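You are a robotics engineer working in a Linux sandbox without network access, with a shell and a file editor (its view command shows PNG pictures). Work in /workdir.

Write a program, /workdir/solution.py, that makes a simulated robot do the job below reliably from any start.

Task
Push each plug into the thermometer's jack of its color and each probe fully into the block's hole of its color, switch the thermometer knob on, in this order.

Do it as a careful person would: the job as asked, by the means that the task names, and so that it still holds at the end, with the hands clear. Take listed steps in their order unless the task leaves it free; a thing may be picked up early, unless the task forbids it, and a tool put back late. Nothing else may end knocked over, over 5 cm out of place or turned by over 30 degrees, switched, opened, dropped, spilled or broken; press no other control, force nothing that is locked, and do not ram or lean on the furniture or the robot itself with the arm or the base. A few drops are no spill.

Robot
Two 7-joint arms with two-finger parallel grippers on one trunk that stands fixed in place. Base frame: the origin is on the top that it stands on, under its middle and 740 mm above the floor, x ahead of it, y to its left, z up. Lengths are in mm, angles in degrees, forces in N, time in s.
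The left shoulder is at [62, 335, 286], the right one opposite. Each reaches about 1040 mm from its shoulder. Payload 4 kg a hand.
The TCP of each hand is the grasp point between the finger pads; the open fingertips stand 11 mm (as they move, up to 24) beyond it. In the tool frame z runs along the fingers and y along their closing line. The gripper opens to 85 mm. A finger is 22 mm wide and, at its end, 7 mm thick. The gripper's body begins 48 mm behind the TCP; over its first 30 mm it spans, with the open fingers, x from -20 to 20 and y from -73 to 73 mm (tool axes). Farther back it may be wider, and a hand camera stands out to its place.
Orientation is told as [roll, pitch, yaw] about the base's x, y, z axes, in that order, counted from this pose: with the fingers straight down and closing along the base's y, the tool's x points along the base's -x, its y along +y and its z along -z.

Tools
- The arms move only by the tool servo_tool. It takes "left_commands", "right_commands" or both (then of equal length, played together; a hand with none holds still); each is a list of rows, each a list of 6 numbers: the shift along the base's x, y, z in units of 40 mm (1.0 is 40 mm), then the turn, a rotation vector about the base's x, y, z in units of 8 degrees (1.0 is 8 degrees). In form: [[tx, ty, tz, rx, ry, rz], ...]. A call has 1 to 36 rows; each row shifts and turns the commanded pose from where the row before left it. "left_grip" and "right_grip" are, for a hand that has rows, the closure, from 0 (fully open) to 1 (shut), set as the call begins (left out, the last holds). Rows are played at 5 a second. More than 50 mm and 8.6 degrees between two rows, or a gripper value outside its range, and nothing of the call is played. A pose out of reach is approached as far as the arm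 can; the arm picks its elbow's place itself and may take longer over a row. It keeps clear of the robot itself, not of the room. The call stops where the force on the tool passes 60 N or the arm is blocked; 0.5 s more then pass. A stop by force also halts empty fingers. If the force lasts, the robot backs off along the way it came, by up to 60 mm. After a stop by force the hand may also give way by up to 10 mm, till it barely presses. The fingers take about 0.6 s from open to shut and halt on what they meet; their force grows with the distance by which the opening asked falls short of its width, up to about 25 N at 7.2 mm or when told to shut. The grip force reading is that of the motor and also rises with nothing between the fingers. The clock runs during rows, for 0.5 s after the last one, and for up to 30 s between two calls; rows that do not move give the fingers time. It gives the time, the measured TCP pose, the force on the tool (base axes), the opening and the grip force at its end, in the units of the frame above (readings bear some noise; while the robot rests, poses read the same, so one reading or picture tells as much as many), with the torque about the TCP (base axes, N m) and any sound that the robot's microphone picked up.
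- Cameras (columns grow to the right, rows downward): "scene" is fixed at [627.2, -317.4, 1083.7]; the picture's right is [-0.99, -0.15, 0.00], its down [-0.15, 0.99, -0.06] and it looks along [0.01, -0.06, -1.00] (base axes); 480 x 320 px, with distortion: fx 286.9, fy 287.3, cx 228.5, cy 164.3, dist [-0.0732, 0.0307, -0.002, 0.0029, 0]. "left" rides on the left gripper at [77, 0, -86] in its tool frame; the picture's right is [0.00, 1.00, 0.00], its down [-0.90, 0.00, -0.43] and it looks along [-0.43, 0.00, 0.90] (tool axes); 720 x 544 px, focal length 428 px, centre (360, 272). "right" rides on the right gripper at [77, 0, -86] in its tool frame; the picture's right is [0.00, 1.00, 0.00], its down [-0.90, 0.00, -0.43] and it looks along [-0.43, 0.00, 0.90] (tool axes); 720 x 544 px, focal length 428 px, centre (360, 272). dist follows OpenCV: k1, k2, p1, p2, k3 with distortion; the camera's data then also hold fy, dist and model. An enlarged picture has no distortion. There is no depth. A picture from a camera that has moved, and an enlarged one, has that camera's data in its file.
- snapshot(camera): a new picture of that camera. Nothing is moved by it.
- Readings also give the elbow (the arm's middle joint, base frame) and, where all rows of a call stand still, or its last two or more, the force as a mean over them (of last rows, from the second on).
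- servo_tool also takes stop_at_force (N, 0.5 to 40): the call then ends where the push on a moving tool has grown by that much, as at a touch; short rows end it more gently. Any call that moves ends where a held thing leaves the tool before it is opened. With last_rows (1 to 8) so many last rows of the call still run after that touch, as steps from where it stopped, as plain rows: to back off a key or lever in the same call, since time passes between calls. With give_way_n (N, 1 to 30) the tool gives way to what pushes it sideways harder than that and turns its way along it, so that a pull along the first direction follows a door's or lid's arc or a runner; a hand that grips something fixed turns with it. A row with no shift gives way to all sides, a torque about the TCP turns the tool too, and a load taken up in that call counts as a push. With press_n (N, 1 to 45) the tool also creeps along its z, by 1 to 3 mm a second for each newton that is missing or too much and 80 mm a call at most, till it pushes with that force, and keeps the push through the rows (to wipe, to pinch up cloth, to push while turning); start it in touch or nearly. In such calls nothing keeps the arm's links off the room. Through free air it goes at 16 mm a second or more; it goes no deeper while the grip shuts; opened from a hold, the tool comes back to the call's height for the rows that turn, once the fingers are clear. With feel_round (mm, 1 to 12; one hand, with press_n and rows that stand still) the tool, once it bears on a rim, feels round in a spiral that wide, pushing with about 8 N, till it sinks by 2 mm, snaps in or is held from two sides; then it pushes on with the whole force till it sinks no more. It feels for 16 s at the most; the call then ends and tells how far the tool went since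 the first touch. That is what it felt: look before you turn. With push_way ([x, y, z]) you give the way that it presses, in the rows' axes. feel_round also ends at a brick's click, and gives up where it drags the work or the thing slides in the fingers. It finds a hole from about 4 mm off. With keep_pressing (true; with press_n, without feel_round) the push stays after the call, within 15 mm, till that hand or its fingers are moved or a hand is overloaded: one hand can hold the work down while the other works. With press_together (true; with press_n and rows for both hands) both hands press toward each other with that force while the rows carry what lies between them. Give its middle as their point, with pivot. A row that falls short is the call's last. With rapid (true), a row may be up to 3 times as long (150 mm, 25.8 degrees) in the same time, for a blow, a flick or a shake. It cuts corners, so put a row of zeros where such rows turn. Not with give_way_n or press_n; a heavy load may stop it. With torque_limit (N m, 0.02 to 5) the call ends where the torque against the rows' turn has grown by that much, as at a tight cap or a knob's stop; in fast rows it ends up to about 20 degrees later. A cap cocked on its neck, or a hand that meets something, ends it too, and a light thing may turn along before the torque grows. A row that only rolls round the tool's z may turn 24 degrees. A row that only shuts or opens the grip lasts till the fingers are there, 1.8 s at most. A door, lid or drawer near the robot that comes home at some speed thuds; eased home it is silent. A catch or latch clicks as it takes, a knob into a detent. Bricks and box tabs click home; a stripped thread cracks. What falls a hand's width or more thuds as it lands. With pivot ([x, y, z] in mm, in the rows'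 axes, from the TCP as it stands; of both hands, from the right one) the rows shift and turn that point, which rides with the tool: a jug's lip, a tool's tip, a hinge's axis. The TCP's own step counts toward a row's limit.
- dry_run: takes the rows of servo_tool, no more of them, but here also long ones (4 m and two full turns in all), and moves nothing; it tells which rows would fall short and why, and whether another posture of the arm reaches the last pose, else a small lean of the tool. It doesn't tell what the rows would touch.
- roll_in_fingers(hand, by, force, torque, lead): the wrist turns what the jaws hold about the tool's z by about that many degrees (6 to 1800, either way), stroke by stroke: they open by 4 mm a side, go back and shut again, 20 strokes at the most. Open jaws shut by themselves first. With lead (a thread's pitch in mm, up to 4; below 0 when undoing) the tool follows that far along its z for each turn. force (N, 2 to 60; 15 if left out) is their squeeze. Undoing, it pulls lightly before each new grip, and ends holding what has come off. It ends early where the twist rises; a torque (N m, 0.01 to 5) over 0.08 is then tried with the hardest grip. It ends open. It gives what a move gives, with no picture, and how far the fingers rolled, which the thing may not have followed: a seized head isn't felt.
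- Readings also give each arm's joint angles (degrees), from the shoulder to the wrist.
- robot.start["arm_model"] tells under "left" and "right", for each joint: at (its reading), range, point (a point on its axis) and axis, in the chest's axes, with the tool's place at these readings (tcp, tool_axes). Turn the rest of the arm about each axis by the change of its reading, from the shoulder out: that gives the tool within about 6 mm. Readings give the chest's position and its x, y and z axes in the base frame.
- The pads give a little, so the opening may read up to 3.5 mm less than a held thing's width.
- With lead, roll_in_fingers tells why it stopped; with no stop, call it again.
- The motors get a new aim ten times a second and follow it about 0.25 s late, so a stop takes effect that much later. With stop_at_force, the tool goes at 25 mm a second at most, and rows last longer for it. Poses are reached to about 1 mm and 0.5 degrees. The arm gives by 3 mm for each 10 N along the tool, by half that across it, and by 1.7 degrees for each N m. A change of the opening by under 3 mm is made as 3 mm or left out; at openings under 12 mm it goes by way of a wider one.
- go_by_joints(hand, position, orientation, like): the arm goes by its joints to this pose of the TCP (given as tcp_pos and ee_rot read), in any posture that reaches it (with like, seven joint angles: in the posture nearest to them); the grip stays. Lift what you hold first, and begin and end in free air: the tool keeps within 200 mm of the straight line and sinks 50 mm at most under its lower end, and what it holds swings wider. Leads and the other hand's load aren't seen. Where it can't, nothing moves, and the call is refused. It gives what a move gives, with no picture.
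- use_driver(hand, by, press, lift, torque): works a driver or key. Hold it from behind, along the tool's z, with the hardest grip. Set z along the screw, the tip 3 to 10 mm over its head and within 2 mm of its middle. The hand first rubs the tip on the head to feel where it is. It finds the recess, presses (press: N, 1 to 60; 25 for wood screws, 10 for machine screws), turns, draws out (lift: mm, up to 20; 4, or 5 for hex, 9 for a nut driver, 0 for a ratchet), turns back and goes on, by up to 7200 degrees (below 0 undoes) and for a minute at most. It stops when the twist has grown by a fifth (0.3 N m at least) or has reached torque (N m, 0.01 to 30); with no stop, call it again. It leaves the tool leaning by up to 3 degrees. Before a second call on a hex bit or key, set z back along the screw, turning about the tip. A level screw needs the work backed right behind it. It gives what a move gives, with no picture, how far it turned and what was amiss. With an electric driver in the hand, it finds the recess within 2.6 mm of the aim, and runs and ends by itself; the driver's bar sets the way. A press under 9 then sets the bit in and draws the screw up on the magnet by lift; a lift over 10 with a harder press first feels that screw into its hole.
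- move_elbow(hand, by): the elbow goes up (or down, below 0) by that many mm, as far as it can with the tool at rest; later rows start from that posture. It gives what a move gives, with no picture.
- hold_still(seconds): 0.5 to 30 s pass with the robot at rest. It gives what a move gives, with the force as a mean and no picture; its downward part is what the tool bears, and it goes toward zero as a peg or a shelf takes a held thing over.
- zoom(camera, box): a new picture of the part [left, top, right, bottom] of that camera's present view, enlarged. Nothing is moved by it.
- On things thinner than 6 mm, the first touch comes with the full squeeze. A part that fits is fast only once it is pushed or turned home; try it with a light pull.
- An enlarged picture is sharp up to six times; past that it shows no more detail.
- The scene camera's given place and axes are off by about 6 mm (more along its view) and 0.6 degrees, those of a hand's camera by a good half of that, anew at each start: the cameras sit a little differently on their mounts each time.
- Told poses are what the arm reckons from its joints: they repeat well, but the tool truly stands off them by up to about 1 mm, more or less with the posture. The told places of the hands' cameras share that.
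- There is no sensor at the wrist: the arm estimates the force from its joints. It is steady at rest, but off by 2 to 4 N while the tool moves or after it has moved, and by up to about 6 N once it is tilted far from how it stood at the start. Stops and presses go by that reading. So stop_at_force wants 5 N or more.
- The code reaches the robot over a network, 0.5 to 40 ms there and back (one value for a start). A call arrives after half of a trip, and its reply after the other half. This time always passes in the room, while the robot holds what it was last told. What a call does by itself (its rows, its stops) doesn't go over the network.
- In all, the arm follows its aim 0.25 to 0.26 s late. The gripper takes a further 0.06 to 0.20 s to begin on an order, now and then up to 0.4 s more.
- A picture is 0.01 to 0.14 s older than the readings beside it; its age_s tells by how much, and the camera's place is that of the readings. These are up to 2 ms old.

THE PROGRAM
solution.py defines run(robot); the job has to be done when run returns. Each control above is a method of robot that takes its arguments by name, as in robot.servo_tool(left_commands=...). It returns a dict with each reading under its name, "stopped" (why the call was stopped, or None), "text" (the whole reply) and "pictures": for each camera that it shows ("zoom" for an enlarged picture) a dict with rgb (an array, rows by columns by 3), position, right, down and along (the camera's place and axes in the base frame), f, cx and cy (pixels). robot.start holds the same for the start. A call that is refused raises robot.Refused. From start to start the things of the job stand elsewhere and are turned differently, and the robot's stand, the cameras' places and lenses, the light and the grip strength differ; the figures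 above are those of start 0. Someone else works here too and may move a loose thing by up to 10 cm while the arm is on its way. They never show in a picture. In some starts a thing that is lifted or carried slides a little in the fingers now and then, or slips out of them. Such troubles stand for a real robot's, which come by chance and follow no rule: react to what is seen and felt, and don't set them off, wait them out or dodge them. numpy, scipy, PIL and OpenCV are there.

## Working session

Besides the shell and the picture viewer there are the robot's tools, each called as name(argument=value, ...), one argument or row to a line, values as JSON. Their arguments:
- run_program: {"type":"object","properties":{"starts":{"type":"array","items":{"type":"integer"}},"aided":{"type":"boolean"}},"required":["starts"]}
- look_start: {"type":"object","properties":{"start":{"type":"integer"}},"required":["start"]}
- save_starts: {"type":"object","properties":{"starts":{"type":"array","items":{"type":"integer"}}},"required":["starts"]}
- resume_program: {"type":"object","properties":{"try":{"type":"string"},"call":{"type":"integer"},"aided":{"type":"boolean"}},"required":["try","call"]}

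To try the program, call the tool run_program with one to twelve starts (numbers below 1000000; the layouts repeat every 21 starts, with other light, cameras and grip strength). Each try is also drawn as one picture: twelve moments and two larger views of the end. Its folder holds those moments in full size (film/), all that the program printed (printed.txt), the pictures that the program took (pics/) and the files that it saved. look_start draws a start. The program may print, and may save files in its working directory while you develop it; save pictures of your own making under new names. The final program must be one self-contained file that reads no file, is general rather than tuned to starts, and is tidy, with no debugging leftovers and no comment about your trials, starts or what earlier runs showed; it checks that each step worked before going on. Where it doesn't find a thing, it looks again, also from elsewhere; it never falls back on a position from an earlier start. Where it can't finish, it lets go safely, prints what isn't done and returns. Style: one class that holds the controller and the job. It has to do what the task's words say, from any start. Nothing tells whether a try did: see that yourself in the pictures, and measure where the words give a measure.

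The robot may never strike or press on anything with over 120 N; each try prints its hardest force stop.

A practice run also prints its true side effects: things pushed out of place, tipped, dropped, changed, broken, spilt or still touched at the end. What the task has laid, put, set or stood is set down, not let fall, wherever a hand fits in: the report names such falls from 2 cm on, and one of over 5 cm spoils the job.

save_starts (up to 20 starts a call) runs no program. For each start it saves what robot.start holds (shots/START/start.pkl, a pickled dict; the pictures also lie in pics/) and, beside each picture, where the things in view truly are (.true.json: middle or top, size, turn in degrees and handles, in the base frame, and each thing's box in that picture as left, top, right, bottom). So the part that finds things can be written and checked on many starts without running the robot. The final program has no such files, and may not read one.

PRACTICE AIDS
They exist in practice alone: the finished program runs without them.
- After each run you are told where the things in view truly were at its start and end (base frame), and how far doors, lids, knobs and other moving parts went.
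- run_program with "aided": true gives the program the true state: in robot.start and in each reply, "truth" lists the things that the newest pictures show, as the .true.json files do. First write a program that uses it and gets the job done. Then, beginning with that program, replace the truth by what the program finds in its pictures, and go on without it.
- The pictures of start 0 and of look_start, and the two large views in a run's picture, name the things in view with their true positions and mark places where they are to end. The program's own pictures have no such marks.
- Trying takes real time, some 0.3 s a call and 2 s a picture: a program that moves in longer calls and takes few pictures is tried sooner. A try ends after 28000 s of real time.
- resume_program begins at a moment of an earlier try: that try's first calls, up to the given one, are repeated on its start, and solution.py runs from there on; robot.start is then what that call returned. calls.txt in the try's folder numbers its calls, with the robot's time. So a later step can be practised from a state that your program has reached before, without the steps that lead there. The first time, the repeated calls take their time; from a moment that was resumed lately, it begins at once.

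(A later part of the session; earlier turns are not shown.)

```bash
cd /workdir && sed -n '421,$p' src/e_job.py
```

```text
            raise self.Setback("it did not stay in its socket")
        end, gap = self.socket(self.racks[kind], colour) + size.height * UP, max(seen or 0, 2) + 5
        tcp = end + gap * UP - 5 * back - axes @ corner
        self.move((tcp + 35 * back, axes), right_grip=1 - (1.3 * size.radius + 1.4) / 85)
        self.settle((tcp, axes), corner)
        out = None
        if self.lower(gap + 10, 2):
            self.play([], rest=12, press_n=force, push_way=[0, 0, -1])
            self.ease_off()
            out = (self.tcp + self.axes @ corner - end)[2] if self.opening < 2 * size.radius - 0.7 else None
        self.shift(5 * UP)
        self.open_to(2 * size.radius + 13)
        self.shift(-45 * self.axes[:, 2] + 10 * UP)
        return out

    def finish(self):
        """Lets go of the part in its socket, presses it home and frees a cord that it pinches."""
        name, self.held = (self.held.colour, self.held.kind), None
        self.seated.add(name)
        self.open_to(self.held_width + 13)
        self.shift(10 * UP)
        self.shift(-45 * self.axes[:, 2])
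        for turn in (0, -110, -110, 150):
            if turn:
                self.free_cord(name, turn)
            for force in (10 if self.snapped and not turn else 20, 25, 40):
                out = self.push_on_end(name, force)
                if out is not None and out < 1.4:
                    return
        self.proud.add(name)

    def draw_out(self, hole, unloaded):
        """Lifts the held part off its socket. False if it is so far in that the rack comes along."""
        self.ease_off()
        while self.tip_height(hole) < 25:
            low = self.tcp[2]
            self.shift((8 if self.tip_height(hole) < 0 else 28 - self.tip_height(hole)) * UP, 4)
            self.check_hold()
            if self.tip_height(hole) < 0 and self.force[2] < unloaded[2] - 4.5 or self.tcp[2] < low + 1:
                self.shift((low - self.tcp[2]) * UP, 3, stop_at_force=20)
                return False
        return True

    def seat(self):
        """Stands the held part over its socket, pushes it home and lets go of it."""
        colour, kind = self.held.colour, self.held.kind
        for brushing in (0, 0, 12, 12) if kind == "plug" else (0, 16, 22, 28):
            hole, back, view = self.aim(brushing)
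            self.snapped, unloaded = False, self.force
            if self.enter(hole, back, view):
                self.press_home(hole, 16, unloaded)
                out = 0 if self.snapped else self.standing_out(self.look(), colour, kind)
                if out is not None and out < min(self.PARTS[kind].pin - 4, 40):
                    return self.finish()
            if not self.draw_out(hole, unloaded):
                return self.finish()
        raise self.Setback("it does not go home")

    # ------------------------------------------------------------------ cords in the way

    def reach_down(self, pose):
        """Brings the hand straight down to a pose and grips there. False if it meets something."""
        self.open_to(30)
        self.travel((pose[0] + 60 * UP, pose[1]), self.safe_height())
        self.settle((pose[0] + 22 * UP, pose[1]), np.zeros(3))
        if self.lower(22, 22):
            return False
        self.play([], rest=4, right_grip=1.0)
        return True

    def wring(self, count, rise, **options):
        """Twists what the hand grips to and fro, rising a little each time.

        A socket holds harder than its rack weighs, but a part slides in it while it turns.
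        """
        self.play([(self.tcp + stroke * rise * UP, self.turn(self.axes[:, 2], angle) @ self.axes)
                   for stroke in range(1, count + 1) for angle in (0, 20, 0, -20, 0)], **options)

    def turn_part(self, name, turn, lift=0):
        """Turns a seated part about its axis, which swings its cord round. With `lift` it is
        raised so far before that, and pressed back in if it was turned."""
        rack = self.racks[name[1]]
        end = self.socket(rack, name[0]) + (self.PARTS[name[1]].height + 4) * UP
        first, last = (self.leaning(self.heading(rack.yaw + 90 + share * turn), UP, 0) for share in (-0.5, 0.5))
        if self.reach_down((end, first)):
            if lift:
                self.wring(round(lift / 1.5), 1.5)
            self.move((self.tcp, last))
            if lift and turn:
                self.wring(7, 0, press_n=12, push_way=[0, 0, -1])
                self.ease_off()
            self.open_to(30)
        self.shift(80 * UP)

    def cord_over(self, name):
        """Looks down on a socket. Returns the colour of another lead's cord that passes over it."""
        self.open_to(85)
        view = self.look_at(self.socket(self.racks[name[1]], name[0]), 240, 0)
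        self.update_racks(view)
        return self.cord_near(view, name[0], self.socket(self.racks[name[1]], name[0]), 12)

    def clear_socket(self, name):
        """Turns aside the seated parts whose cords arch over a socket."""
        colour, kind = name
        order = self.racks[kind].order
        for _ in range(3):
            other = any(kind in part for part in self.seated) and self.cord_over(name)
            if (other, kind) not in self.seated:
                return
            self.turn_part((other, kind), -80 if kind == "plug" or order.index(other) < order.index(colour) else 80)

    def free_cord(self, name, turn):
        """Raises a part off a cord that it pinches, and swings that cord away."""
        if self.cord_over(name):
            self.turn_part(name, 0, 8 if name[1] == "plug" else 15)
            self.clear_socket(name)
        else:
            self.turn_part(name, turn, 6 if name[1] == "plug" else 45)

    # ------------------------------------------------------------------ the leads

    def install(self, name):
        """Seats one part, after laying it down in a better place where that is needed."""
        self.clear_socket(name)
        self.open_to(85)
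        self.sweep([name])
        for _ in range(4):
            final = self.take(name, True)
            if final:
                return self.seat()
            if final is None:
                self.tow(name)
            else:
                self.lay_down()
        raise self.Setback("it does not come to lie well")

    def park(self, name):
        """Lays a plugged lead's probe in front if its cord passes behind an empty jack, where
        the two leads would end up linked."""
        self.open_to(85)
        self.sweep([name], 2)
        meter, view = self.racks["plug"], self.overview[0]
        strip = np.outer(np.arange(-15, 150), self.heading(meter.yaw + 90))[None] + 10 * UP
        if any(self.sample(view, view.masks[name[0]], self.socket(meter, colour) + strip).max() > 0.5
               for colour in meter.order if (colour, "plug") not in self.seated) and self.take(name, False) is not None:
            self.lay_down()

    def recover(self):
        """After a setback, lays down what the hand still holds."""
        if self.held and self.opening > 0.6 * self.held_width:
            try:
                self.lay_down()
            except self.Setback:
                self.lower(self.tcp[2], 5)
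                self.open_to(45)
                self.shift(-30 * self.axes[:, 2] + 45 * UP)
        self.held = None

    def attempt(self, step, name):
        """Runs a step on a part, a second time after a setback."""
        for _ in range(2):
            try:
                return step(name)
            except self.Setback as trouble:
                print(f"The {name[0]} {name[1]}: {trouble}.")
                self.recover()

    def install_all(self, kind, colours):
        """Seats the parts of a kind in turn. One that fails waits till the others are done."""
        names = {(colour, kind) for colour in colours}
        for colour in 3 * colours:
            if (colour, kind) not in self.seated:
                self.attempt(self.install, (colour, kind))
                if kind == "plug" and colour in self.from_right and (colour, kind) in self.seated and names - self.seated:
                    self.attempt(self.park, (colour, "probe"))
        if names - self.seated:
            raise self.Setback(f"not every {kind} could be seated")

    def lead_order(self):
        """The colours, side by side and from the thermometer outward, so that no cord is drawn
        over a plug that still lies on the table."""
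        meter = self.racks["plug"]
        self.sweep([(colour, "plug") for colour in meter.order])
        known = [(thing.centre - self.table.front) @ self.table.along for thing in [*self.loose.values(), meter]]
        self.span = min(*known, known[-1] - 200) - 30, max(*known, known[-1] + 200) + 30
        along = {colour: (part.centre - meter.centre) @ self.table.along
                 for kind in ("probe", "plug") for (colour, other), part in self.loose.items() if other == kind}
        self.from_right = {colour for colour in meter.order if along.get(colour, np.inf) > 0}
        return sorted(meter.order, key=lambda colour: (colour in self.from_right, abs(along.get(colour, np.inf))))

    # ------------------------------------------------------------------ the knob

    def find_knob(self):
        """The knob's top, and how far it is turned from ON, by the white mark on its bar."""
        meter = self.racks["plug"]
        view = self.look_at(self.on_rack(meter, *self.KNOB_PLACE), 230, 10)
        self.update_racks(view)
        meter = self.racks["plug"]
        top = self.on_rack(meter, *self.KNOB_PLACE) + (self.KNOB_TOP - meter.top) * UP
        centres = self.plane_grid(top, 3, 0.5).reshape(-1, 1, 3)
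        best = (0.0,)
        for angle in range(-30, 121):
            along, across = self.heading(meter.yaw + angle), self.heading(meter.yaw + angle + 90)
            line = centres + np.outer(np.arange(3, 12.5), along)
            mark, left, right = (self.sample(view, view.shade, line + side * across) for side in (0, 3, -3))
            contrast = np.minimum(mark - np.maximum(left, right), 1.5).mean(1)
            best = max(best, (contrast.max(), angle, *centres[contrast.argmax(), 0]))
        if best[0] < 0.3:
            raise self.Setback("the knob's mark is not to be seen")
        return top, best[1]

    def switch_on(self):
        """Turns the knob by its bar till its mark points at ON."""
        for _ in range(4):
            self.open_to(85)
            top, angle = self.find_knob()
            if abs(angle) < 10:
                return
            for flip in (0, 180):
                poses = [(top + 17 * UP, self.leaning(self.heading(self.racks["plug"].yaw + flip + now), UP, 0))
                         for now in (angle, -4)]
                if all(self.posture(pose, 10) is not None for pose in poses):
                    break
            if self.reach_down(poses[0]):
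                self.play(self.between((self.tcp, self.axes), poses[1], np.zeros(3), 20, 4), torque_limit=0.5)
                self.open_to(30)
            self.shift(70 * UP)
        raise self.Setback("the knob does not turn to ON")

    def run(self):
        self.robot.go_by_joints(hand="left", position=[150, 20, 420], orientation=[0, 0, -30],
                                like=[70, 0, 0, 100, 0, 80, 120])
        self.survey()
        order = self.lead_order()
        self.install_all("plug", order)
        # The cords from the left lie between the racks, and have to come out before others span that gap.
        self.install_all("probe", sorted(order[::-1], key=lambda colour: colour in self.from_right))
        self.switch_on()
        self.go_home()


def run(robot):
    ThermometerJob(robot).run()
```

```bash
cd /workdir && cat src/c_see.py
```

```text
    # ------------------------------------------------------------------ pictures

    def view_of(self, picture):
        """A picture with its camera, a soft mask for each colour and the fingers' shadow."""
        rgb = cv2.GaussianBlur(picture["rgb"].astype(np.float32), (0, 0), 0.7) + 6
        red, blue = np.log(rgb[..., 0] / rgb[..., 1]), np.log(rgb[..., 2] / rgb[..., 1])
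        wood = np.clip((0.35 * red - 0.6 * blue) / 0.4825, 0, 1)
        vivid = np.hypot(red - 0.35 * wood, blue + 0.6 * wood)
        hue = np.degrees(np.arctan2(blue + 0.3, red - 0.2))
        masks = {name: np.clip((vivid / level - 0.3) / 0.7, 0, 1)
                 * (np.abs(self.wrap(hue - middle)) < width)
                 for name, (middle, width, level) in self.COLOURS.items()}
        rows, columns = np.indices(red.shape) + 0.5
        rays = self.unit(np.dstack([columns - picture["cx"], rows - picture["cy"],
                                    np.full(red.shape, picture["f"])]))
        told = np.stack([picture[name] for name in ("right", "down", "along")], 1)
        view = Record(rgb=np.sqrt(rgb), shade=np.log(rgb.mean(2)), masks=masks, rays=rays,
                      f=picture["f"], middle=np.array([picture["cx"], picture["cy"]]) - 0.5,
                      told_origin=np.array(picture["position"]), told_axes=told,
                      tool=(self.tcp, self.axes))
        view.origin, view.axes = self.mounted(view, self.mount)
        in_tool = rays @ (self.axes.T @ view.axes).T
        origin = (view.origin - self.tcp) @ self.axes
        hidden = np.zeros(red.shape, bool)
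        for face in (12.0, 4.0, -4.0, -12.0):
            reach = (face - origin[0]) / np.minimum(in_tool[..., 0], -1e-3)
            y, z = (origin[k] + reach * in_tool[..., k] for k in (1, 2))
            beside, behind = np.abs(y) - self.opening / 2, self.finger_reach(self.opening) - z
            hidden |= (behind > -1) & (beside > -0.7) & ((beside < 17) | (behind > 32 + face))
        view.open = (~hidden).astype(np.float32)
        return view

    @staticmethod
    def finger_reach(opening):
        """How far the fingertips stand beyond the TCP."""
        return float(np.interp(opening, [12, 34, 60, 85], [24, 23.3, 19, 11]))

    @staticmethod
    def mounted(view, mount):
        """The camera's place and axes, corrected for how it sits on its mount."""
        return (view.told_origin + view.told_axes @ mount[:3],
                view.told_axes @ Rotation.from_rotvec(mount[3:], degrees=True).as_matrix())

    @staticmethod
    def project(view, points):
        local = (points - view.origin) @ view.axes
        return view.f * local[..., :2] / np.maximum(local[..., 2:], 1.0) + view.middle

    def sample(self, view, image, points):
        """The image's values at a two-dimensional array of points in the room."""
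        pixels = np.clip(self.project(view, points), -9, 9999).astype(np.float32)
        return cv2.remap(image, pixels[..., 0], pixels[..., 1], cv2.INTER_LINEAR)

    def plane_grid(self, centre, half, step=1.0, yaw=0.0):
        """A level square of points; columns run along `yaw` and rows to its left."""
        span = np.arange(-half, half + step / 2, step)
        return (centre + span[None, :, None] * self.heading(yaw)
                + span[:, None, None] * self.heading(yaw + 90))

    @staticmethod
    def on_level(origin, rays, height):
        return origin + rays * ((height - origin[2]) / np.minimum(rays[..., 2:], -1e-3))

    # ------------------------------------------------------------------ thermometer and block

    def find_rack(self, view, kind, near, half, known=None):
        """Finds a row of five coloured discs at the height of this rack, or returns None."""
        size, step = self.RACKS[kind], 2.0
        grid = self.plane_grid(np.array([near[0], near[1], size.top]), half + 100, step)
        radius = np.hypot(*np.mgrid[-10:11, -10:11]) * step
        inside, ring = (radius > 5) & (radius < 13), (radius > 15.5) & (radius < 20)
        kernel = (inside / inside.sum() - ring / ring.sum()).astype(np.float32)
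        discs = {name: cv2.filter2D(self.sample(view, mask * view.open, grid), -1, kernel)
                 for name, mask in view.masks.items()}
        slots = [discs[name] for name in known.order] if known else [np.max(list(discs.values()), 0)] * 5
        facing = self.bearing(near - self.shoulder) - 90
        best, count = (0.0,), len(grid) - 100
        for yaw in known.yaw + np.arange(-30, 31, 1.5) if known else facing + np.arange(-90, 90, 1.5):
            shifts = np.round(50 + np.outer(np.arange(-2, 3), self.heading(yaw)[:2])
                              * self.SOCKET_STEP / step).astype(int)
            total = sum(disc[y:y + count, x:x + count] for disc, (x, y) in zip(slots, shifts))
            y, x = np.unravel_index(total.argmax(), total.shape)
            if total[y, x] > best[0]:
                best = total[y, x], yaw, grid[y + 50, x + 50], shifts + (x, y)
        if best[0] < (1.9 if known else 3.5):
            return None
        order = known.order if known else [max(discs, key=lambda name: discs[name][y, x])
                                           for x, y in best[3]]
        if len(set(order)) < 5:
            return None
        return Record(kind=kind, centre=best[2], yaw=float(best[1]), order=order, **vars(size))

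    def disc_middles(self, view, rack):
        """Rays (camera axes) to the middles of the discs whose rims show, and their places."""
        spokes = self.heading(np.arange(0, 360, 7.5))
        radii = self.DISC_RADIUS + np.arange(-4.875, 4, 0.25)
        rays, places = [], []
        for slot, colour in enumerate(rack.order):
            centre = self.socket(rack, colour)
            clear = view.open - sum(mask for name, mask in view.masks.items() if name != colour)
            for _ in range(3):
                points = centre + spokes[:, None] * radii[None, :, None]
                profile = self.sample(view, view.masks[colour], points)
                level = profile[:, :4].mean(1)
                good = ((level > 0.6) & (profile[:, -4:].mean(1) < 0.15)
                        & (self.sample(view, clear, points).min(1) > 0.6))
                if good.sum() < 12:
                    break
                edge = 0.25 * np.minimum(profile[good] / level[good, None], 1).sum(1) - 4.5
                fit = least_squares(lambda x: np.append(spokes[good, :2] @ x[:2] + x[2] - edge, x[2] / 2),
                                    np.zeros(3), loss="cauchy", f_scale=0.3)
                centre = centre + [*fit.x[:2], 0]
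            if good.sum() >= 24 and np.sum(np.abs(fit.fun) < 0.5) >= 22:
                rays.append((centre - view.origin) @ view.axes)
                places.append((slot - 2) * self.SOCKET_STEP)
        return np.reshape(rays, (-1, 3)), np.array(places)

    def disc_errors(self, view, mount, discs, top, pose):
        origin, axes = self.mounted(view, mount)
        points = self.on_level(origin, discs[0] @ axes.T, top)
        return (points[:, :2] - pose[:2] - np.outer(discs[1], self.heading(pose[2])[:2])).ravel()

    def refine_rack(self, view, rack):
        """The rack fitted to the rims of its discs, or None where too few of them show."""
        discs = self.disc_middles(view, rack)
        if len(discs[1]) < 2:
            return None
        fit = least_squares(lambda pose: self.disc_errors(view, self.mount, discs, rack.top, pose),
                            [*rack.centre[:2], rack.yaw], loss="soft_l1", f_scale=0.4)
        misses = np.sort(np.linalg.norm(fit.fun.reshape(-1, 2), axis=1))
        if misses[-2 if len(misses) > 3 else -1] > 0.7 + 0.008 * np.ptp(discs[1]):
            return None
        return Record(**{**vars(rack), "centre": np.array([*fit.x[:2], rack.top]), "yaw": fit.x[2]})

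    def calibrate(self, sightings):
        """Fits the camera's mount to (view, rack) pairs seen from several sides."""
        kinds = list(self.RACKS)
        discs = [self.disc_middles(view, rack) for view, rack in sightings]
        racks = {rack.kind: rack for _, rack in sightings}

        def errors(x):
            poses = dict(zip(kinds, x[6:].reshape(2, 3)))
            return np.concatenate([self.disc_errors(view, x[:6], seen, rack.top, poses[rack.kind])
                                   for (view, rack), seen in zip(sightings, discs)]
                                  + [x[:3] / 3.0, x[3:6] / 0.25])

        start = np.concatenate([self.mount] + [[*racks[kind].centre[:2], racks[kind].yaw]
                                               for kind in kinds])
        fit = least_squares(errors, start)
        return fit.x[:6], float(np.sqrt(np.mean(fit.fun[:-6] ** 2)))

    def find_table(self, view, rack):
        """The table's front edge: the longest step from dark to bright before the thermometer."""
        best = (0.0,)
        for yaw in rack.yaw + np.arange(-25, 25.1, 0.5):
            grid = self.plane_grid(rack.centre * (1, 1, 0), 330, 3.0, yaw)[:72]
            seen = self.sample(view, view.open, grid) > 0.99
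            strip = self.sample(view, view.shade, grid)
            steps = (np.clip(strip[2:] - strip[:-2], -0.5, 0.5) * (seen[2:] & seen[:-2])).sum(1)
            if steps.max() > best[0]:
                best = steps.max(), yaw, grid[steps.argmax() + 1, 110]
        if best[0] < 12:
            return None
        return Record(yaw=best[1], front=best[2], along=self.heading(best[1]),
                      inward=self.heading(best[1] + 90))

    # ------------------------------------------------------------------ plugs and probes

    def outside(self, origin, rays, part, pin=False):
        """How far each ray passes outside a part's coloured outline, or that of its pin."""
        size = self.PARTS[part.kind]
        offset, cos = origin - part.centre, rays @ part.axis
        sin = np.sqrt(np.maximum(1 - cos ** 2, 1e-6))
        across = np.abs(rays @ np.cross(part.axis, offset)) / sin
        along = (offset @ part.axis - cos * (rays @ offset)) / sin
        end, wide = size.half, 0.65 * size.radius
        pieces = [(self.POINT - end - size.pin, -end, 2.0), (1.2 - end - size.pin, -end, 0.5)] if pin else [
            (-end, end, size.radius), (end, end + 3, wide), (end + 3, end + 6, wide / 2 + 1.2),
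            (end + 6, end + 10, 2.5), (end + 10, end + 14, 1.6)]
        return np.min([np.maximum(across - radius,
                                  np.abs(along - (low + high) / 2 * sin) - (high - low) / 2 * sin
                                  - np.abs(cos) * np.sqrt(np.maximum(radius ** 2 - across ** 2, 0)))
                       for low, high, radius in pieces], 0)

    def patch(self, view, part, margin):
        """The pixels round a part that nothing hides: their rays and colour values."""
        distance = np.linalg.norm(part.centre - view.origin)
        x, y = self.project(view, part.centre).astype(int)
        half, stride = int((40 + margin) * 1.5 * view.f / distance), max(1, int(0.6 * view.f / distance))
        window = np.s_[max(y - half, 0):max(y + half, 0):stride, max(x - half, 0):max(x + half, 0):stride]
        rays = view.rays[window].reshape(-1, 3) @ view.axes.T
        others = sum(mask[window] for name, mask in view.masks.items() if name != part.colour)
        keep = ((view.open[window] - others).ravel() > 0.6) & (self.outside(view.origin, rays, part) < margin)
        for rack in self.racks.values():
            keep &= np.linalg.norm(self.on_level(view.origin, rays, rack.top) - self.socket(rack, part.colour),
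                                   axis=1) > self.DISC_RADIUS + 1
        return Record(origin=view.origin, rays=rays[keep], pixel=distance / view.f, stride=stride,
                      values=view.masks[part.colour][window].ravel()[keep])

    def fit_outline(self, views, shape, spread):
        """Fits shape(x), a part, to its colour in the views; x stays within about `spread` of 0.

        The part comes back with its misfit (0 is perfect), the share of it that was in view and
        the share of it in which its colour was missing.
        """
        x = np.zeros(len(spread))
        for blur in (1.5, 0.0):
            patches = [self.patch(view, shape(x), 3 + 3 * blur) for view in views]

            def cover(patch, part):
                gap = self.outside(patch.origin, patch.rays, part) + self.THINNING.get(part.colour, 0) * patch.pixel
                return 0.5 - 0.5 * np.tanh(gap / (2 * max(blur, 0.55 * patch.pixel)))

            def errors(x):
                part = shape(x)
                return np.concatenate([(cover(p, part) - p.values) * p.pixel * p.stride for p in patches]
                                      + [0.5 * x / spread])

            x = least_squares(errors, x, max_nfev=20, xtol=1e-3, ftol=1e-4, method="lm").x
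        part = shape(x)
        patches = [self.patch(view, part, 5) for view in views]
        models = [cover(patch, part) for patch in patches]
        part.misfit = max(float(np.sum((model - patch.values) ** 2) + 1) / (model.sum() + 1)
                          for model, patch in zip(models, patches))
        part.missing = max(float(model @ (1 - patch.values) + 1) / (model.sum() + 1)
                           for model, patch in zip(models, patches))
        half = self.PARTS[part.kind].half
        line = part.centre + np.linspace(-half - 3, half + 14, 12)[None, :, None] * part.axis
        part.seen = min(float(self.sample(view, view.open, line).mean()) for view in views)
        return part

    def fit_lying(self, views, part, free):
        """Refines a part's pose; its height and slope are `free` only with two views or more."""
        yaw, slope = self.bearing(part.axis), np.degrees(np.arcsin(part.axis[2]))

        def shape(x):
            rise = np.radians(slope + x[4])
            return Record(colour=part.colour, kind=part.kind, centre=part.centre + x[:3],
                          axis=self.heading(yaw + x[3]) * np.cos(rise) + UP * np.sin(rise))

        spread = np.array([20, 20, 10, 40, 20] if free else [20, 20, 0.05, 40, 0.1])
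        return self.fit_outline(views, shape, spread)

    def within(self, rack, points, margin=0.0):
        """Whether points lie over a rack."""
        offset = points - rack.centre
        behind = offset @ self.heading(rack.yaw + 90)
        return ((np.abs(offset @ self.heading(rack.yaw)) < self.RACK_HALF + margin)
                & (behind > -rack.front - margin) & (behind < rack.back + margin))

    def seated_part(self, colour, kind):
        centre = self.socket(self.racks[kind], colour) + self.PARTS[kind].half * UP
        return Record(colour=colour, kind=kind, centre=centre, axis=UP)

    def find_parts(self, view, colour):
        """The plugs and probes of a colour that lie loose in the view, best fit first."""
        rays = view.rays @ view.axes.T
        mask = (view.masks[colour] * view.open > 0.45) & (rays[..., 2] < -0.25)
        for kind, rack in self.racks.items():
            on_top = self.on_level(view.origin, rays[mask], rack.top)
            loose = np.linalg.norm(on_top - self.socket(rack, colour), axis=1) > self.DISC_RADIUS + 2
            if (colour, kind) in self.seated:
                loose &= self.outside(view.origin, rays[mask], self.seated_part(colour, kind)) > 2.5
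            mask[mask] = loose
        mask = cv2.morphologyEx(mask.astype(np.uint8), cv2.MORPH_CLOSE, np.ones((3, 3), np.uint8))
        pixel = (view.origin[2] - 6) / np.maximum(-rays[..., 2], 0.25) / view.f
        width = cv2.distanceTransform(mask, cv2.DIST_L2, 5) * pixel
        count, labels = cv2.connectedComponents((width > 3.9).astype(np.uint8))
        found = []
        for label in range(1, count):
            blob = rays[labels == label]
            floor = 0.0
            for rack in self.racks.values():
                if self.within(rack, self.on_level(view.origin, blob.mean(0), rack.top + 6)):
                    floor = rack.top
            points = self.on_level(view.origin, blob, floor + 6.5)
            centre = points.mean(0)
            inward = (centre - self.table.front) @ self.table.inward
            if (len(points) < 8 or width[labels == label].max() > 11
                    or not -15 < inward < self.TABLE_DEPTH + 15 or np.ptp(points, axis=0).max() > 80):
                continue
            axis = np.linalg.eigh(np.cov(points.T))[1][:, 2]
            guesses = [Record(colour=colour, kind=kind, axis=self.heading(self.bearing(axis) + flip),
                              centre=np.array([*centre[:2], floor + size.radius]))
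                       for (kind, size), flip in product(self.PARTS.items(), (0, 180))
                       if (colour, kind) not in self.seated]
            fits = [self.fit_lying([view], guess, False) for guess in guesses]
            found += sorted((fit for fit in fits if fit.seen > 0.95), key=lambda fit: fit.misfit)[:1]
        return sorted((part for part in found if part.misfit < 0.25), key=lambda part: part.misfit)

    def fit_held(self, first, second, hole):
        """The held part, in the room, fitted to two views with different things behind it.

        Its body is the colour that both views share, and what changes between them lies behind
        it. Its rear face is brighter than its side. A needle shows against the disc round `hole`.
        """
        part, axes = self.in_room(self.held, second.tool), second.tool[1]
        size, origin = self.PARTS[part.kind], second.origin
        ways = np.stack([part.axis, axes[:, 1], np.cross(part.axis, axes[:, 1])])
        scale = np.linalg.norm(part.centre - origin) / second.f
        body = np.minimum(1.5 * np.minimum(first.masks[part.colour], second.masks[part.colour]), 1)
        change = np.linalg.norm(2 * np.log(first.rgb / second.rgb), axis=2)
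        # Between the pads the body mirrors the fingers, so colour that is missing counts little
        # unless something behind it shows there. The cord does not count at all.
        behind = 0.2 + 0.8 * np.clip((change - 0.5) / 0.4, 0, 1)
        thick = cv2.morphologyEx(body, cv2.MORPH_OPEN, cv2.getStructuringElement(cv2.MORPH_ELLIPSE, (21, 21)))
        thick[int(self.project(second, part.centre + size.half * part.axis)[1]):] = 1
        window = np.s_[190:450:2, 310:410]
        free = ((second.open > 0) & (body < thick + 0.3))[window]
        rays, body, behind = second.rays[window][free] @ second.axes.T, body[window][free], behind[window][free]
        disc = self.plane_grid(hole, 12.5, 0.5)
        radius = np.linalg.norm(disc - hole, axis=2)
        others = sum(mask for name, mask in second.masks.items() if name != part.colour)
        shown = ((radius > 3.8) & (radius < 12.5) & (self.sample(second, second.open - others, disc) > 0.7)
                 & (part.kind == "probe"))
        disc_rays = self.unit(disc - origin)[shown]
        bare = 1 - self.sample(second, second.masks[part.colour], disc)[shown]
        arc = np.radians(np.arange(-50, 51, 10))[:, None]
        shades = {soft: cv2.GaussianBlur(first.shade + second.shade, (0, 0), 1.5 * soft) / 2 for soft in (1.5, 0.5)}

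        def shape(x):
            axis = self.unit(self.turn(axes[:, 1], x[3]) @ part.axis + np.radians(x[4]) * axes[:, 1])
            return Record(colour=part.colour, kind=part.kind, axis=axis,
                          centre=part.centre + x[:3] @ ways + size.half / 2 * (part.axis - axis))

        def errors(x, soft, keep):
            trial = shape(x)
            miss = 0.5 - 0.5 * np.tanh(self.outside(origin, rays[keep], trial) / soft) - body[keep]
            miss *= np.where(miss > 0, behind[keep], 1.0)
            needle = 0.5 - 0.5 * np.tanh(self.outside(origin, disc_rays, trial, True) / soft) - bare
            spokes = np.cos(arc) * np.cross(axes[:, 1], trial.axis) + np.sin(arc) * axes[:, 1]
            rim = trial.centre + (size.half - 0.7) * trial.axis + np.stack(
                [(size.radius + step) * spokes for step in (-0.5 - soft / 2, 0.5 + soft / 2)])
            face, side = self.sample(second, shades[soft], rim)
            return np.concatenate([1.4 * scale * miss, 0.5 * needle, 2 * np.exp(2 * np.minimum(side - face, 0)),
                                   np.arcsinh(x / (2.5, 2.0, 1.0, 5.0, 0.7))])

        fits = []
        for slide, pitch in product((0, -8, 8), (0, -6, 6, -15, 15, -28, 28)):
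            x = np.array([slide, 0, 0, pitch, 0], float)
            for soft, margin in ((1.5, 9), (0.5, 3)):
                keep = self.outside(origin, rays, shape(x)) < margin
                x = least_squares(lambda y: errors(x + y - 1, soft, keep), np.ones(5), method="lm", diff_step=0.1,
                                  max_nfev=70, xtol=1e-3, ftol=1e-3).x + x - 1
            fits.append((np.sum(errors(x, 0.5, np.s_[:]) ** 2), *x))
        misfit, *x = min(fits)
        return Record(**vars(shape(np.array(x))), misfit=misfit)

    def find_hole(self, view, colour, near, reach):
        """The middle of a socket's dark hole in its bright rim, or None where it does not show."""
        step = 0.2
        grid = self.plane_grid(near, reach + 6, step)
        radius = np.hypot(*np.mgrid[-30:31, -30:31]) * step

        def mean(image, zone):
            return cv2.filter2D(self.sample(view, image, grid), -1, (zone / zone.sum()).astype(np.float32))[30:-30, 30:-30]

        contrast = mean(view.shade, (radius > 2.3) & (radius < 2.9)) - mean(view.shade, radius < 1.8)
        disc = mean(view.masks[colour], radius > 4) * mean(1 - view.masks[colour], radius < 2.8)
        y, x = np.unravel_index((contrast + disc).argmax(), disc.shape)
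        return grid[y + 30, x + 30] if contrast[y, x] > 0.3 and disc[y, x] > 0.3 else None

    def find_point(self, view, part):
        """How far a needle's point, seen against its disc, is off its expected place; None if unseen."""
        sight = self.unit(self.tip(part) - view.origin)
        onward = self.unit(sight * (sight @ part.axis) - part.axis)
        ways = np.stack([onward, np.cross(sight, onward)])
        arc = np.radians(np.arange(-90, 91, 10))
        spokes = np.c_[np.cos(arc), np.sin(arc)] @ ways
        steps = np.mgrid[-8:8.1:0.2, -2.4:2.5:0.2].reshape(2, -1).T @ ways
        centres = (self.tip(part) + self.POINT * part.axis + steps)[:, None]
        scores = np.mean([(self.sample(view, view.masks[part.colour], centres + (2 + gap) * spokes)
                           - self.sample(view, view.masks[part.colour], centres + (2 - gap) * spokes)).mean(1)
                          for gap in (0.3, 0.7)], 0)
        step = steps[scores.argmax()]
        return step - sight * step[2] / sight[2] if scores.max() > 0.5 else None

    def standing_out(self, view, colour, kind):
        """About how far a part stands out of its socket, by its rear end; None if it is not there."""
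        size = self.PARTS[kind]
        steps = np.mgrid[-1.4:1.5:0.7, -1.4:1.5:0.7, -2:size.pin + 1:0.5].reshape(3, -1).T
        end = self.socket(self.racks[kind], colour) + (size.height - 0.7) * UP
        across = self.unit(np.cross(UP, view.origin - end))
        arc = np.radians(np.r_[-145:146:10])
        spokes = np.outer(np.cos(arc), np.cross(across, UP)) + np.outer(np.sin(arc), across)
        inner = np.vstack([end + (size.radius - 0.9) * spokes] + [
            end + rise * UP + side * width * across for side in (-1, 1) for rise, width in ((7, 2.2), (9, 1.8))])
        outer = inner + 1.6 * np.vstack([spokes, -across, -across, across, across])
        inner, outer = inner + steps[:, None], outer + steps[:, None]
        edge = np.linalg.norm(self.sample(view, view.rgb, inner) - self.sample(view, view.rgb, outer), axis=2)
        inside, around = (self.sample(view, view.masks[colour], points) for points in (inner, outer))
        scores = (inside * (np.minimum(edge / 5, 1) + 1 - around)).mean(1) / 2 - 0.003 * np.sum(steps[:, :2] ** 2, 1)
        return float(steps[scores.argmax(), 2]) if scores.max() > 0.28 else None

    def cord_near(self, view, colour, hole, radius):
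        """The colour of another lead's cord that shows within a radius of a hole; None if none."""
        grid = self.plane_grid(hole + 1.5 * UP, radius + 0.5, 0.5)
        near = grid[np.linalg.norm(grid - hole, axis=2) < radius][None]
        count, other = max((np.sum(self.sample(view, mask * view.open, near) > 0.7), name)
                           for name, mask in view.masks.items() if name != colour)
        return other if count > 30 else None
```

```bash
cd /workdir && cat src/z_dev.py src/x_order.py src/x_one.py build.sh tmp/rp.py tmp/mk.py tmp/ev2.py tmp/ed.py tmp/lg.py; ls runs | tail -12
```

```text
# ---------------- dev wrapper
import time, functools, traceback, pickle
np.set_printoptions(precision=1, suppress=True, linewidth=220)
_U=np.array([1,-1,0])/2**.5;_V=np.array([1,1,0])/2**.5
def _uv(p): p=np.asarray(p,float); return np.array([p@_U,p@_V,p[2]])
_f=open('log.txt','w')
def LOG(*a): print(*a,file=_f,flush=True)
def _fmt(x):
    if isinstance(x,Record):
        d=vars(x)
        if 'axis' in d: return '<%s %s c=%s hd=%.0f sl=%.0f%s>'%(x.colour,x.kind,_uv(x.centre),ThermometerJob.wrap(ThermometerJob.bearing(x.axis)+45),np.degrees(np.arcsin(np.clip(x.axis[2],-1,1))),' m=%.2f'%x.misfit if 'misfit' in d else '')
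        if 'lean' in d: return '<grip %d %d %d r%d cost %.0f>'%(x.lean,x.twist,x.slide,x.roll,d.get('cost',-1))
        if 'rays' in d: return '<view %s>'%d.get('n')
        if 'order' in d: return '<rack %s %s %.1f>'%(x.kind,_uv(x.centre),x.yaw+45)
    if isinstance(x,(tuple,list)): return '('+','.join(map(_fmt,x))+')'
    if isinstance(x,np.ndarray) and x.shape==(3,): return str(_uv(x))
    if isinstance(x,float): return '%.2f'%x
    return str(x)
class _Robot:
    def __init__(s,r): s.r=r; s.n=0; s.start=r.start; s.Refused=r.Refused; s.truth={}
    def __getattr__(s,name):
        def call(**k):
            s.n+=1
            out=getattr(s.r,name)(**k)
            for t in out.get('truth') or []: s.truth[t['name']]=t
            if 'right_tcp_pos' in out:
                kk={a:(len(b) if 'commands' in a else round(b,2) if isinstance(b,float) else b) for a,b in k.items()}
                LOG('    #%d t=%.0f'%(s.n,out['t']),name[:5],*['%s=%s'%(a.replace('right_','')[:7],b) for a,b in kk.items()],_uv(out['right_tcp_pos']),'q',np.round(out['right_joint angles']).astype(int),'F',_uv(out.get('right_mean force',out['right_force'])),'w',out['right_grip_width'],(out['stopped'] or '')[:90],*[l for l in out['text'].split('\n') if 'heard' in l])
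            else: LOG('    #%d'%s.n,name,k.get('camera'))
            return out
        return call
def _wrap(name):
    f=getattr(ThermometerJob,name)
    @functools.wraps(f)
    def g(self,*a,**k):
        if name in _ENTER: LOG('>',name,_fmt(a))
        try: r=f(self,*a,**k)
        except ThermometerJob.Setback as e:
            if not hasattr(e,'logged'): LOG('!!',name,e); e.logged=1
            raise
        if name in('look','look_closely'):
            r.n=self.robot.n; self._last=r.tool; LOG('  held',_fmt(self.held and self.in_room(self.held,r.tool))) if name!='look' else 0
            pickle.dump(dict(tcp=self.tcp,axes=self.axes,opening=self.opening,mount=self.mount,held=self.held,racks=dict(self.racks),seated=set(self.seated),table=self.table,span=self.span,from_right=set(self.from_right),loose=dict(self.loose),truth=dict(self.robot.truth)),open('state_%03d.pkl'%r.n,'wb'))
        elif name in _EXIT:
            LOG('<',name,_fmt(r))
            p=r[0] if name=='inspect' else r
            if isinstance(p,Record) and hasattr(p,'axis'):
                t=self.robot.truth.get(p.colour+' '+p.kind)
                if t: LOG('  truth',_uv(t['centre']),'hd',t['yaw']+135,'tilt',t.get('tilt'),'err',_uv(p.centre-p.axis*(2 if p.kind=='plug' else 30)-t['centre']))
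        if name=='touch_top':
            p=self.in_room(self.held,(self.tcp,self.axes)); h=self.held; tc=self._last[0]+self._last[1]@h.centre; ax=self._last[1]@h.axis
            t=self.robot.truth.get(p.colour+' '+p.kind)
            if t: LOG('  touched err',_uv(tc-ax*(2 if p.kind=='plug' else 30)-t['centre']))
        if name=='survey': LOG('mount',self.mount,_fmt(list(self.racks.values())),self.table.yaw)
        if name=='sweep': LOG('loose',_fmt(list(self.loose.values())))
        return r
    setattr(ThermometerJob,name,g)
_ENTER="survey park let_go push_on_end turn_part free_cord clear_socket sweep brush draw_out inspect hover pick lay_down seat install switch_on tow go_home".split()
_EXIT='inspect push_on_end find_point choose_grip fit_held calibrate find_hole cord_near standing_out find_knob enter hover lead_order'.split()
for _n in set(_ENTER+_EXIT+['look','look_closely','touch_top']):
    if hasattr(ThermometerJob,_n): _wrap(_n)
def run(robot):
    t=time.time()
    try: ThermometerJob(_Robot(robot)).run()
    except Exception as e: print('ENDED',repr(e)[:80]); LOG(traceback.format_exc())
    print('real %.0f s'%(time.time()-t))

_run0=ThermometerJob.run
def _run(self):
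    _run0(self); self.look_at(self.table_point(0,230),330,10)
ThermometerJob.run=_run

def _one(self):
    import pickle
    vars(self).update({k:v for k,v in pickle.loads(STATE).items() if k in('mount','racks','seated','table','span','from_right')})
    if HELD:
        self.held=self.in_tool(self.seated_part(*HELD),(self.tcp,self.axes)); self.held_width=2*self.PARTS[HELD[1]].radius; self.seated.discard(HELD); self.snapped=True
        self.source=self.seated_part(*HELD); self.upward=self.unit(UP*0+[-0.54,0,-0.84]); hole=self.socket(self.racks[HELD[1]],HELD[0])
    exec(CODE,{**globals(),**locals()})
ThermometerJob.run=_one
#!/bin/bash
cd /workdir/src
cat a_head.py a2_init.py b_geom.py c_see.py d_move.py e_job.py > ../tmp/job.py
if [ "$1" = final ]; then cp ../tmp/job.py ../solution.py; else cat ../tmp/job.py z_dev.py $1 > ../solution.py; fi
python3 -m py_compile ../solution.py && wc -l ../solution.py
import sys,pickle,json,glob,re; sys.path.insert(0,'/workdir/tmp')
from job import *
from pv import pic
np.set_printoptions(precision=1,suppress=True,linewidth=200)
U=np.array([1,-1,0])/2**.5;V=np.array([1,1,0])/2**.5
def uv(p): p=np.asarray(p,float); return np.array([p@U,p@V,p[2]])
def xy(u,v,z): return U*u+V*v+UP*z
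class _R: start=pickle.load(open('/workdir/shots/0/start.pkl','rb'))
def at(run,n,j=None):
    j=j or ThermometerJob(_R)
    s=pickle.load(open(f'runs/{run}/state_{int(n):03d}.pkl','rb')); vars(j).update(s)
    f=pic(run,n); d=json.load(open(f[:-4]+'.json')); d={k:(np.array(v,float) if isinstance(v,list) else v) for k,v in d.items()}
    d['rgb']=cv2.imread(f)[:,:,::-1].copy(); v=j.view_of(d); v.raw=d['rgb']
    return j,v
def fmt(x): return '<%s %s %s hd=%.0f sl=%.1f m=%.2f>'%(x.colour,x.kind,uv(x.centre),ThermometerJob.wrap(ThermometerJob.bearing(x.axis)+45),np.degrees(np.arcsin(np.clip(x.axis[2],-1,1))),getattr(x,'misfit',0))
def tru(j,colour,kind):
    t=j.truth.get(colour+' '+kind); return t and 'truth %s hd=%.0f tilt=%s'%(uv(t['centre']),t['yaw']+135,t.get('tilt'))
def mid(p): return uv(p.centre-p.axis*(2 if p.kind=='plug' else 30))
BGR=dict(red=(0,0,255),yellow=(0,255,255),green=(0,255,0),blue=(255,120,0),purple=(255,0,200))
def show(j,v,parts=(),box=None,scale=1,mask=False):
    im=(255*(v.raw[:,:,::-1]/255.)**0.8).astype(np.uint8)
    if mask: im=np.clip(sum(v.masks[k][...,None]*np.array(BGR[k]) for k in BGR)+(1-v.open[...,None])*60,0,255).astype(np.uint8)
    x0,y0,x1,y1=box or (0,0,720,544)
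    im=cv2.resize(im[y0:y1,x0:x1],None,fx=scale,fy=scale,interpolation=cv2.INTER_CUBIC)
    rays=(v.rays[y0:y1,x0:x1]@v.axes.T).reshape(-1,3)
    for p in parts:
        for pin in(False,True):
            d=cv2.resize(j.outside(v.origin,rays,p,pin).reshape(y1-y0,x1-x0),im.shape[1::-1])
            cv2.drawContours(im,cv2.findContours((d<0).astype(np.uint8),cv2.RETR_LIST,cv2.CHAIN_APPROX_NONE)[0],-1,(255,255,0) if pin else (255,255,255),1)
    return im
def out(ims,cols=None):
    cols=cols or len(ims); ims=list(ims)
    while len(ims)%cols: ims.append(ims[0]*0)
    cv2.imwrite('tmp/a.png',np.vstack([np.hstack(ims[i:i+cols]) for i in range(0,len(ims),cols)]))
def picks(run):
    L=open(f'runs/{run}/log.txt').read().split('\n')
    for i,l in enumerate(L):
        m=re.match(r'> pick \(<(\w+) (\w+).*<view (\d+)>,<grip (\S+) (\S+) (\S+)',l)
        if m:
            n=[re.match(r' +#(\d+) snap',k) for k in L[i+1:i+8]]; n=[k for k in n if k]
            if n: yield m[1],m[2],int(m[3]),int(n[0][1]),tuple(map(int,m.groups()[3:]))
# mk.py run state_n "held or None" "code": dev build that resumes with that state
import sys,pickle,os,glob
sys.argv[2]=max(k for k in (int(f.split('_')[-1][:-4]) for f in glob.glob(f'runs/{sys.argv[1]}/state_*.pkl')) if k<=int(sys.argv[2])); print('state',sys.argv[2])
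s=pickle.load(open(f'runs/{sys.argv[1]}/state_{int(sys.argv[2]):03d}.pkl','rb')); s={k:s[k] for k in('mount','racks','seated','table','span','from_right') if k in s}
os.system('./build.sh x_one.py >/dev/null'); open('solution.py','a').write(f'\nSTATE={pickle.dumps(s)!r}\nHELD={sys.argv[3]}\nCODE={sys.argv[4]!r}\n')
# ev2.py run...: terse per-step events
import sys,re
for run in sys.argv[1:]:
  L=open(f'runs/{run}/log.txt').read().split('\n'); n=0; o=[run]
  for l in L:
    m=re.match(r' +#(\d+)',l)
    if m: n=int(m[1])
    l=re.sub(r' +',' ',l)
    if 'heard' in l: o.append(l.split('heard: ')[1])
    if m:=re.match(r'> (install|park) \(\((\w+),(\w+)',l): o.append('\n%d %s %s%s'%(n,m[2],m[3],' park' if m[1]=='park' else ''))
    if m:=re.match(r'> let_go \(<\w+ \w+ c=\[ ?(\d+)\S* +(\d+).*hd=(\S+)',l): o.append('%d lay(%s,%s,%s)'%(n,*m.groups()))
    if m:=re.match(r'> (brush|draw_out|seat|tow|switch)',l): o.append('%d %s'%(n,m[1]))
    if m:=re.match(r'< standing_out (\S+)',l): o.append('out=%s'%m[1].replace('.00','').replace('.50','.5'))
    if m:=re.match(r'< push_on_end (\S+)',l): o.append('felt=%s'%m[1][:-1])
    if m:=re.match(r'< find_point (.*)',l): o.append('pt=%s'%(','.join(m[1].strip('[]').split()[:2])))
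    if l.startswith('< enter False') or l.startswith('!!'): o.append('%d %s'%(n,l))
    if m:=re.match(r'> (turn_part|free_cord) \(\((\w+),\w+\),(.*)\)',l): o.append('%d %s(%s,%s)'%(n,m[1][:4],m[2],m[3]))
    if 'feel_ro' in l: o.append('feel')
  print(' '.join(o))
def sub(f,old,new,cnt=1):
    s=open(f).read(); assert s.count(old)>=1,(f,old); open(f,'w').write(s.replace(old,new) if cnt==0 else s.replace(old,new,cnt))
def between(f,a,b,new):
    s=open(f).read(); i=s.index(a); k=s.index(b,i) if b else len(s); open(f,'w').write(s[:i]+new+s[k:])
H,I,G,C,D,J,Z=['/workdir/src/'+n for n in 'a_head.py a2_init.py b_geom.py c_see.py d_move.py e_job.py z_dev.py'.split()]
# lg.py run a b [w]: log between calls a and b
import sys,re
L=open(f'runs/{sys.argv[1]}/log.txt').read().split('\n'); a,b=int(sys.argv[2]),int(sys.argv[3]); n=0; w=int(sys.argv[4]) if len(sys.argv)>4 else 130
for l in L:
    m=re.match(r' +#(\d+)',l)
    if m: n=int(m[1])
    if a<=n<=b:
        l=re.sub(r'stopped in row \d+ \(right hand\)','STOP',re.sub(r' q \[[^\]]*\]| servo| push_wa=\[0, 0, -1\]|command=| t=\d+| right','',l))
        print(re.sub(r' +',' ',l.replace('the force on the tool changed by as much as was asked; the','touch'))[:w])
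030_start7
031_start7
032_start0
032_start1
032_start2
032_start3
032_start4
032_start5
032_start6
032_start7
032_start8
032_start9
```

```bash
cd /workdir && export PYTHONPATH=$PYTHONPATH:tmp && for s in 0 3 4 5 7 8 9; do echo start $s; grep -n -B6 -m1 '!! turn_part' runs/032_start$s/log.txt | cut -c1-170; done
```

```text
start 0
667-    #433 t=723 servo command=1 [768.8 246.9 216. ] q [-16  47 -16  56   0  68  51] F [-1.6 -0.8  1.9] w 30.0 
668-    #434 t=724 go_by hand=right positio=[718.2, -369.0, 216.0] orienta=[0.2000000000000003, 15.500000000000016, -134.8] like=[-16.29661922537003, 46.14505653123802, -
669-    #435 t=725 servo command=1 [768.8 246.9 216. ] q [-16  47 -16  56   0  68  51] F [-1.6 -0.8  1.9] w 30.0 
670-    #436 t=726 go_by hand=right positio=[718.2, -369.0, 216.0] orienta=[0.2000000000000003, 15.500000000000016, -134.8] like=[-16.29661922537003, 46.14505653123802, -
671-    #437 t=726 servo command=1 [768.8 246.9 216. ] q [-16  47 -16  56   0  68  51] F [-1.6 -0.8  1.8] w 30.0 
672-    #438 t=727 go_by hand=right positio=[718.2, -369.0, 216.0] orienta=[0.2000000000000003, 15.500000000000016, -134.8] like=[-16.29661922537003, 46.14505653123802, -
673:!! turn_part the hand does not get where it is sent
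start 3
687-    #450 t=798 servo command=1 [759.  250.  217.3] q [-16  46 -18  58   1  68  50] F [-1.   0.5  1.9] w 30.2 
688-    #451 t=799 go_by hand=right positio=[713.5, -359.8, 217.2] orienta=[0.0, 15.300000000000002, -134.69999999999996] like=[-15.618527133342608, 45.405783619906984, -
689-    #452 t=800 servo command=1 [759.  250.  217.2] q [-16  46 -18  58   1  68  50] F [-1.   0.6  1.9] w 30.2 
690-    #453 t=800 go_by hand=right positio=[713.5, -359.8, 217.3] orienta=[0.0, 15.300000000000002, -134.69999999999996] like=[-15.61786037715833, 45.402153284639546, -1
691-    #454 t=801 servo command=1 [759.  250.  217.2] q [-16  46 -18  58   1  68  50] F [-1.   0.6  1.9] w 30.2 
692-    #455 t=802 go_by hand=right positio=[713.5, -359.9, 217.2] orienta=[0.0, 15.300000000000002, -134.69999999999996] like=[-15.628043353984452, 45.40817191120761, -1
693:!! turn_part the hand does not get where it is sent
start 4
663-    #428 t=728 servo command=1 [727.9 262.6 216.1] q [-14  43 -17  63   0  64  48] F [ 0.4  1.  -0.3] w 30.5 
664-    #429 t=729 go_by hand=right positio=[700.4, -329.0, 216.1] orienta=[-0.30000000000000676, 15.80000000000001, -135.09999999999997] like=[-14.130530264094745, 42.90
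665-    #430 t=730 servo command=1 [727.9 262.6 216.1] q [-14  43 -17  63   0  64  48] F [ 0.4  1.  -0.3] w 30.5 
666-    #431 t=731 go_by hand=right positio=[700.4, -329.0, 216.1] orienta=[-0.30000000000000676, 15.80000000000001, -135.09999999999997] like=[-14.130530264094745, 42.90
667-    #432 t=732 servo command=1 [727.9 262.6 216.1] q [-14  43 -17  63   0  64  48] F [ 0.5  1.  -0.3] w 30.5 
668-    #433 t=733 go_by hand=right positio=[700.4, -329.0, 216.1] orienta=[-0.30000000000000676, 15.80000000000001, -135.09999999999997] like=[-14.130530264094745, 42.90
669:!! turn_part the hand does not get where it is sent
start 5
678-    #449 t=738 servo command=1 [752.2 248.9 217.4] q [-16  45 -16  60   0  67  50] F [-0.7  0.3 -0.2] w 30.4 
679-    #450 t=738 go_by hand=right positio=[707.8, -355.9, 217.4] orienta=[-0.1000000000000065, 15.29999999999999, -135.29999999999998] like=[-15.595808623621771, 44.439
680-    #451 t=739 servo command=1 [752.2 248.9 217.4] q [-16  45 -16  60   0  67  50] F [-0.7  0.3 -0.3] w 30.4 
681-    #452 t=740 go_by hand=right positio=[707.8, -355.9, 217.4] orienta=[-0.1000000000000065, 15.29999999999999, -135.29999999999998] like=[-15.595808623621771, 44.439
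682-    #453 t=741 servo command=1 [752.2 248.9 217.4] q [-16  45 -16  60   0  67  50] F [-0.7  0.3 -0.3] w 30.4 
683-    #454 t=741 go_by hand=right positio=[707.9, -355.9, 217.4] orienta=[-0.1000000000000065, 15.29999999999999, -135.29999999999998] like=[-15.588918295569258, 44.453
684:!! turn_part the hand does not get where it is sent
start 7
705-    #455 t=787 servo command=1 [732.2 242.5 216.5] q [143 -55 113  67  43  72  25] F [0.8 0.  1.7] w 30.0 
706-    #456 t=797 go_by hand=right positio=[689.2, -346.3, 216.3] orienta=[-0.1000000000000065, 15.599999999999996, -135.0] like=[-16.33578414687047, 41.63168880217385, 
707-    #457 t=798 servo command=1 [732.3 242.8 216.4] q [-16  42 -17  65   0  63  49] F [ 0.1 -1.6  1.7] w 30.0 
708-    #458 t=799 go_by hand=right positio=[689.6, -346.2, 216.6] orienta=[0.0, 15.599999999999996, -134.99999999999997] like=[-16.239443935547197, 41.60175046853652, -1
709-    #459 t=800 servo command=1 [732.3 242.8 216.4] q [-16  42 -17  65   0  63  49] F [ 0.1 -1.6  1.7] w 30.0 
710-    #460 t=800 go_by hand=right positio=[689.5, -346.1, 216.5] orienta=[0.0, 15.599999999999996, -134.99999999999997] like=[-16.23646563938718, 41.59048033335147, -17
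711:!! turn_part the hand does not get where it is sent
start 8
713-    #462 t=799 servo command=1 [729.7 260.2 217.4] q [-14  43 -17  63   0  65  47] F [-0.1  2.4 -0.7] w 30.0 
714-    #463 t=799 go_by hand=right positio=[700.0, -332.0, 217.4] orienta=[-0.1000000000000065, 15.300000000000002, -135.2] like=[-13.761388957187082, 42.84560321165241,
715-    #464 t=800 servo command=1 [729.7 260.2 217.4] q [-14  43 -17  63   0  65  47] F [-0.1  2.3 -0.8] w 30.0 
716-    #465 t=801 go_by hand=right positio=[700.0, -332.1, 217.4] orienta=[-0.1000000000000065, 15.300000000000002, -135.2] like=[-13.771680240239313, 42.84728485099514,
717-    #466 t=802 servo command=1 [729.8 260.1 217.4] q [-14  43 -17  63   0  65  47] F [-0.1  2.3 -0.7] w 30.0 
718-    #467 t=803 go_by hand=right positio=[700.0, -332.1, 217.4] orienta=[-0.1000000000000065, 15.300000000000002, -135.2] like=[-13.771680240239313, 42.84728485099514,
719:!! turn_part the hand does not get where it is sent
start 9
628-    #413 t=718 servo command=1 [743.9 244.7 217.6] q [-16  43 -17  63   0  65  50] F [-1.7 -1.8 -0. ] w 30.4 
629-    #414 t=718 go_by hand=right positio=[699.0, -353.0, 217.6] orienta=[0.1000000000000065, 16.00000000000001, -134.69999999999996] like=[-16.697494541529245, 42.8484
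630-    #415 t=719 servo command=1 [743.9 244.7 217.6] q [-16  43 -17  63   0  65  50] F [-1.7 -1.8 -0. ] w 30.4 
631-    #416 t=720 go_by hand=right positio=[699.0, -353.0, 217.6] orienta=[0.1000000000000065, 16.00000000000001, -134.69999999999996] like=[-16.697494541529245, 42.8484
632-    #417 t=721 servo command=1 [743.9 244.7 217.6] q [-16  43 -17  63   0  65  50] F [-1.7 -1.8  0. ] w 30.4 
633-    #418 t=722 go_by hand=right positio=[699.0, -353.0, 217.6] orienta=[0.1000000000000065, 16.00000000000001, -134.69999999999996] like=[-16.697494541529245, 42.8484
634:!! turn_part the hand does not get where it is sent
```

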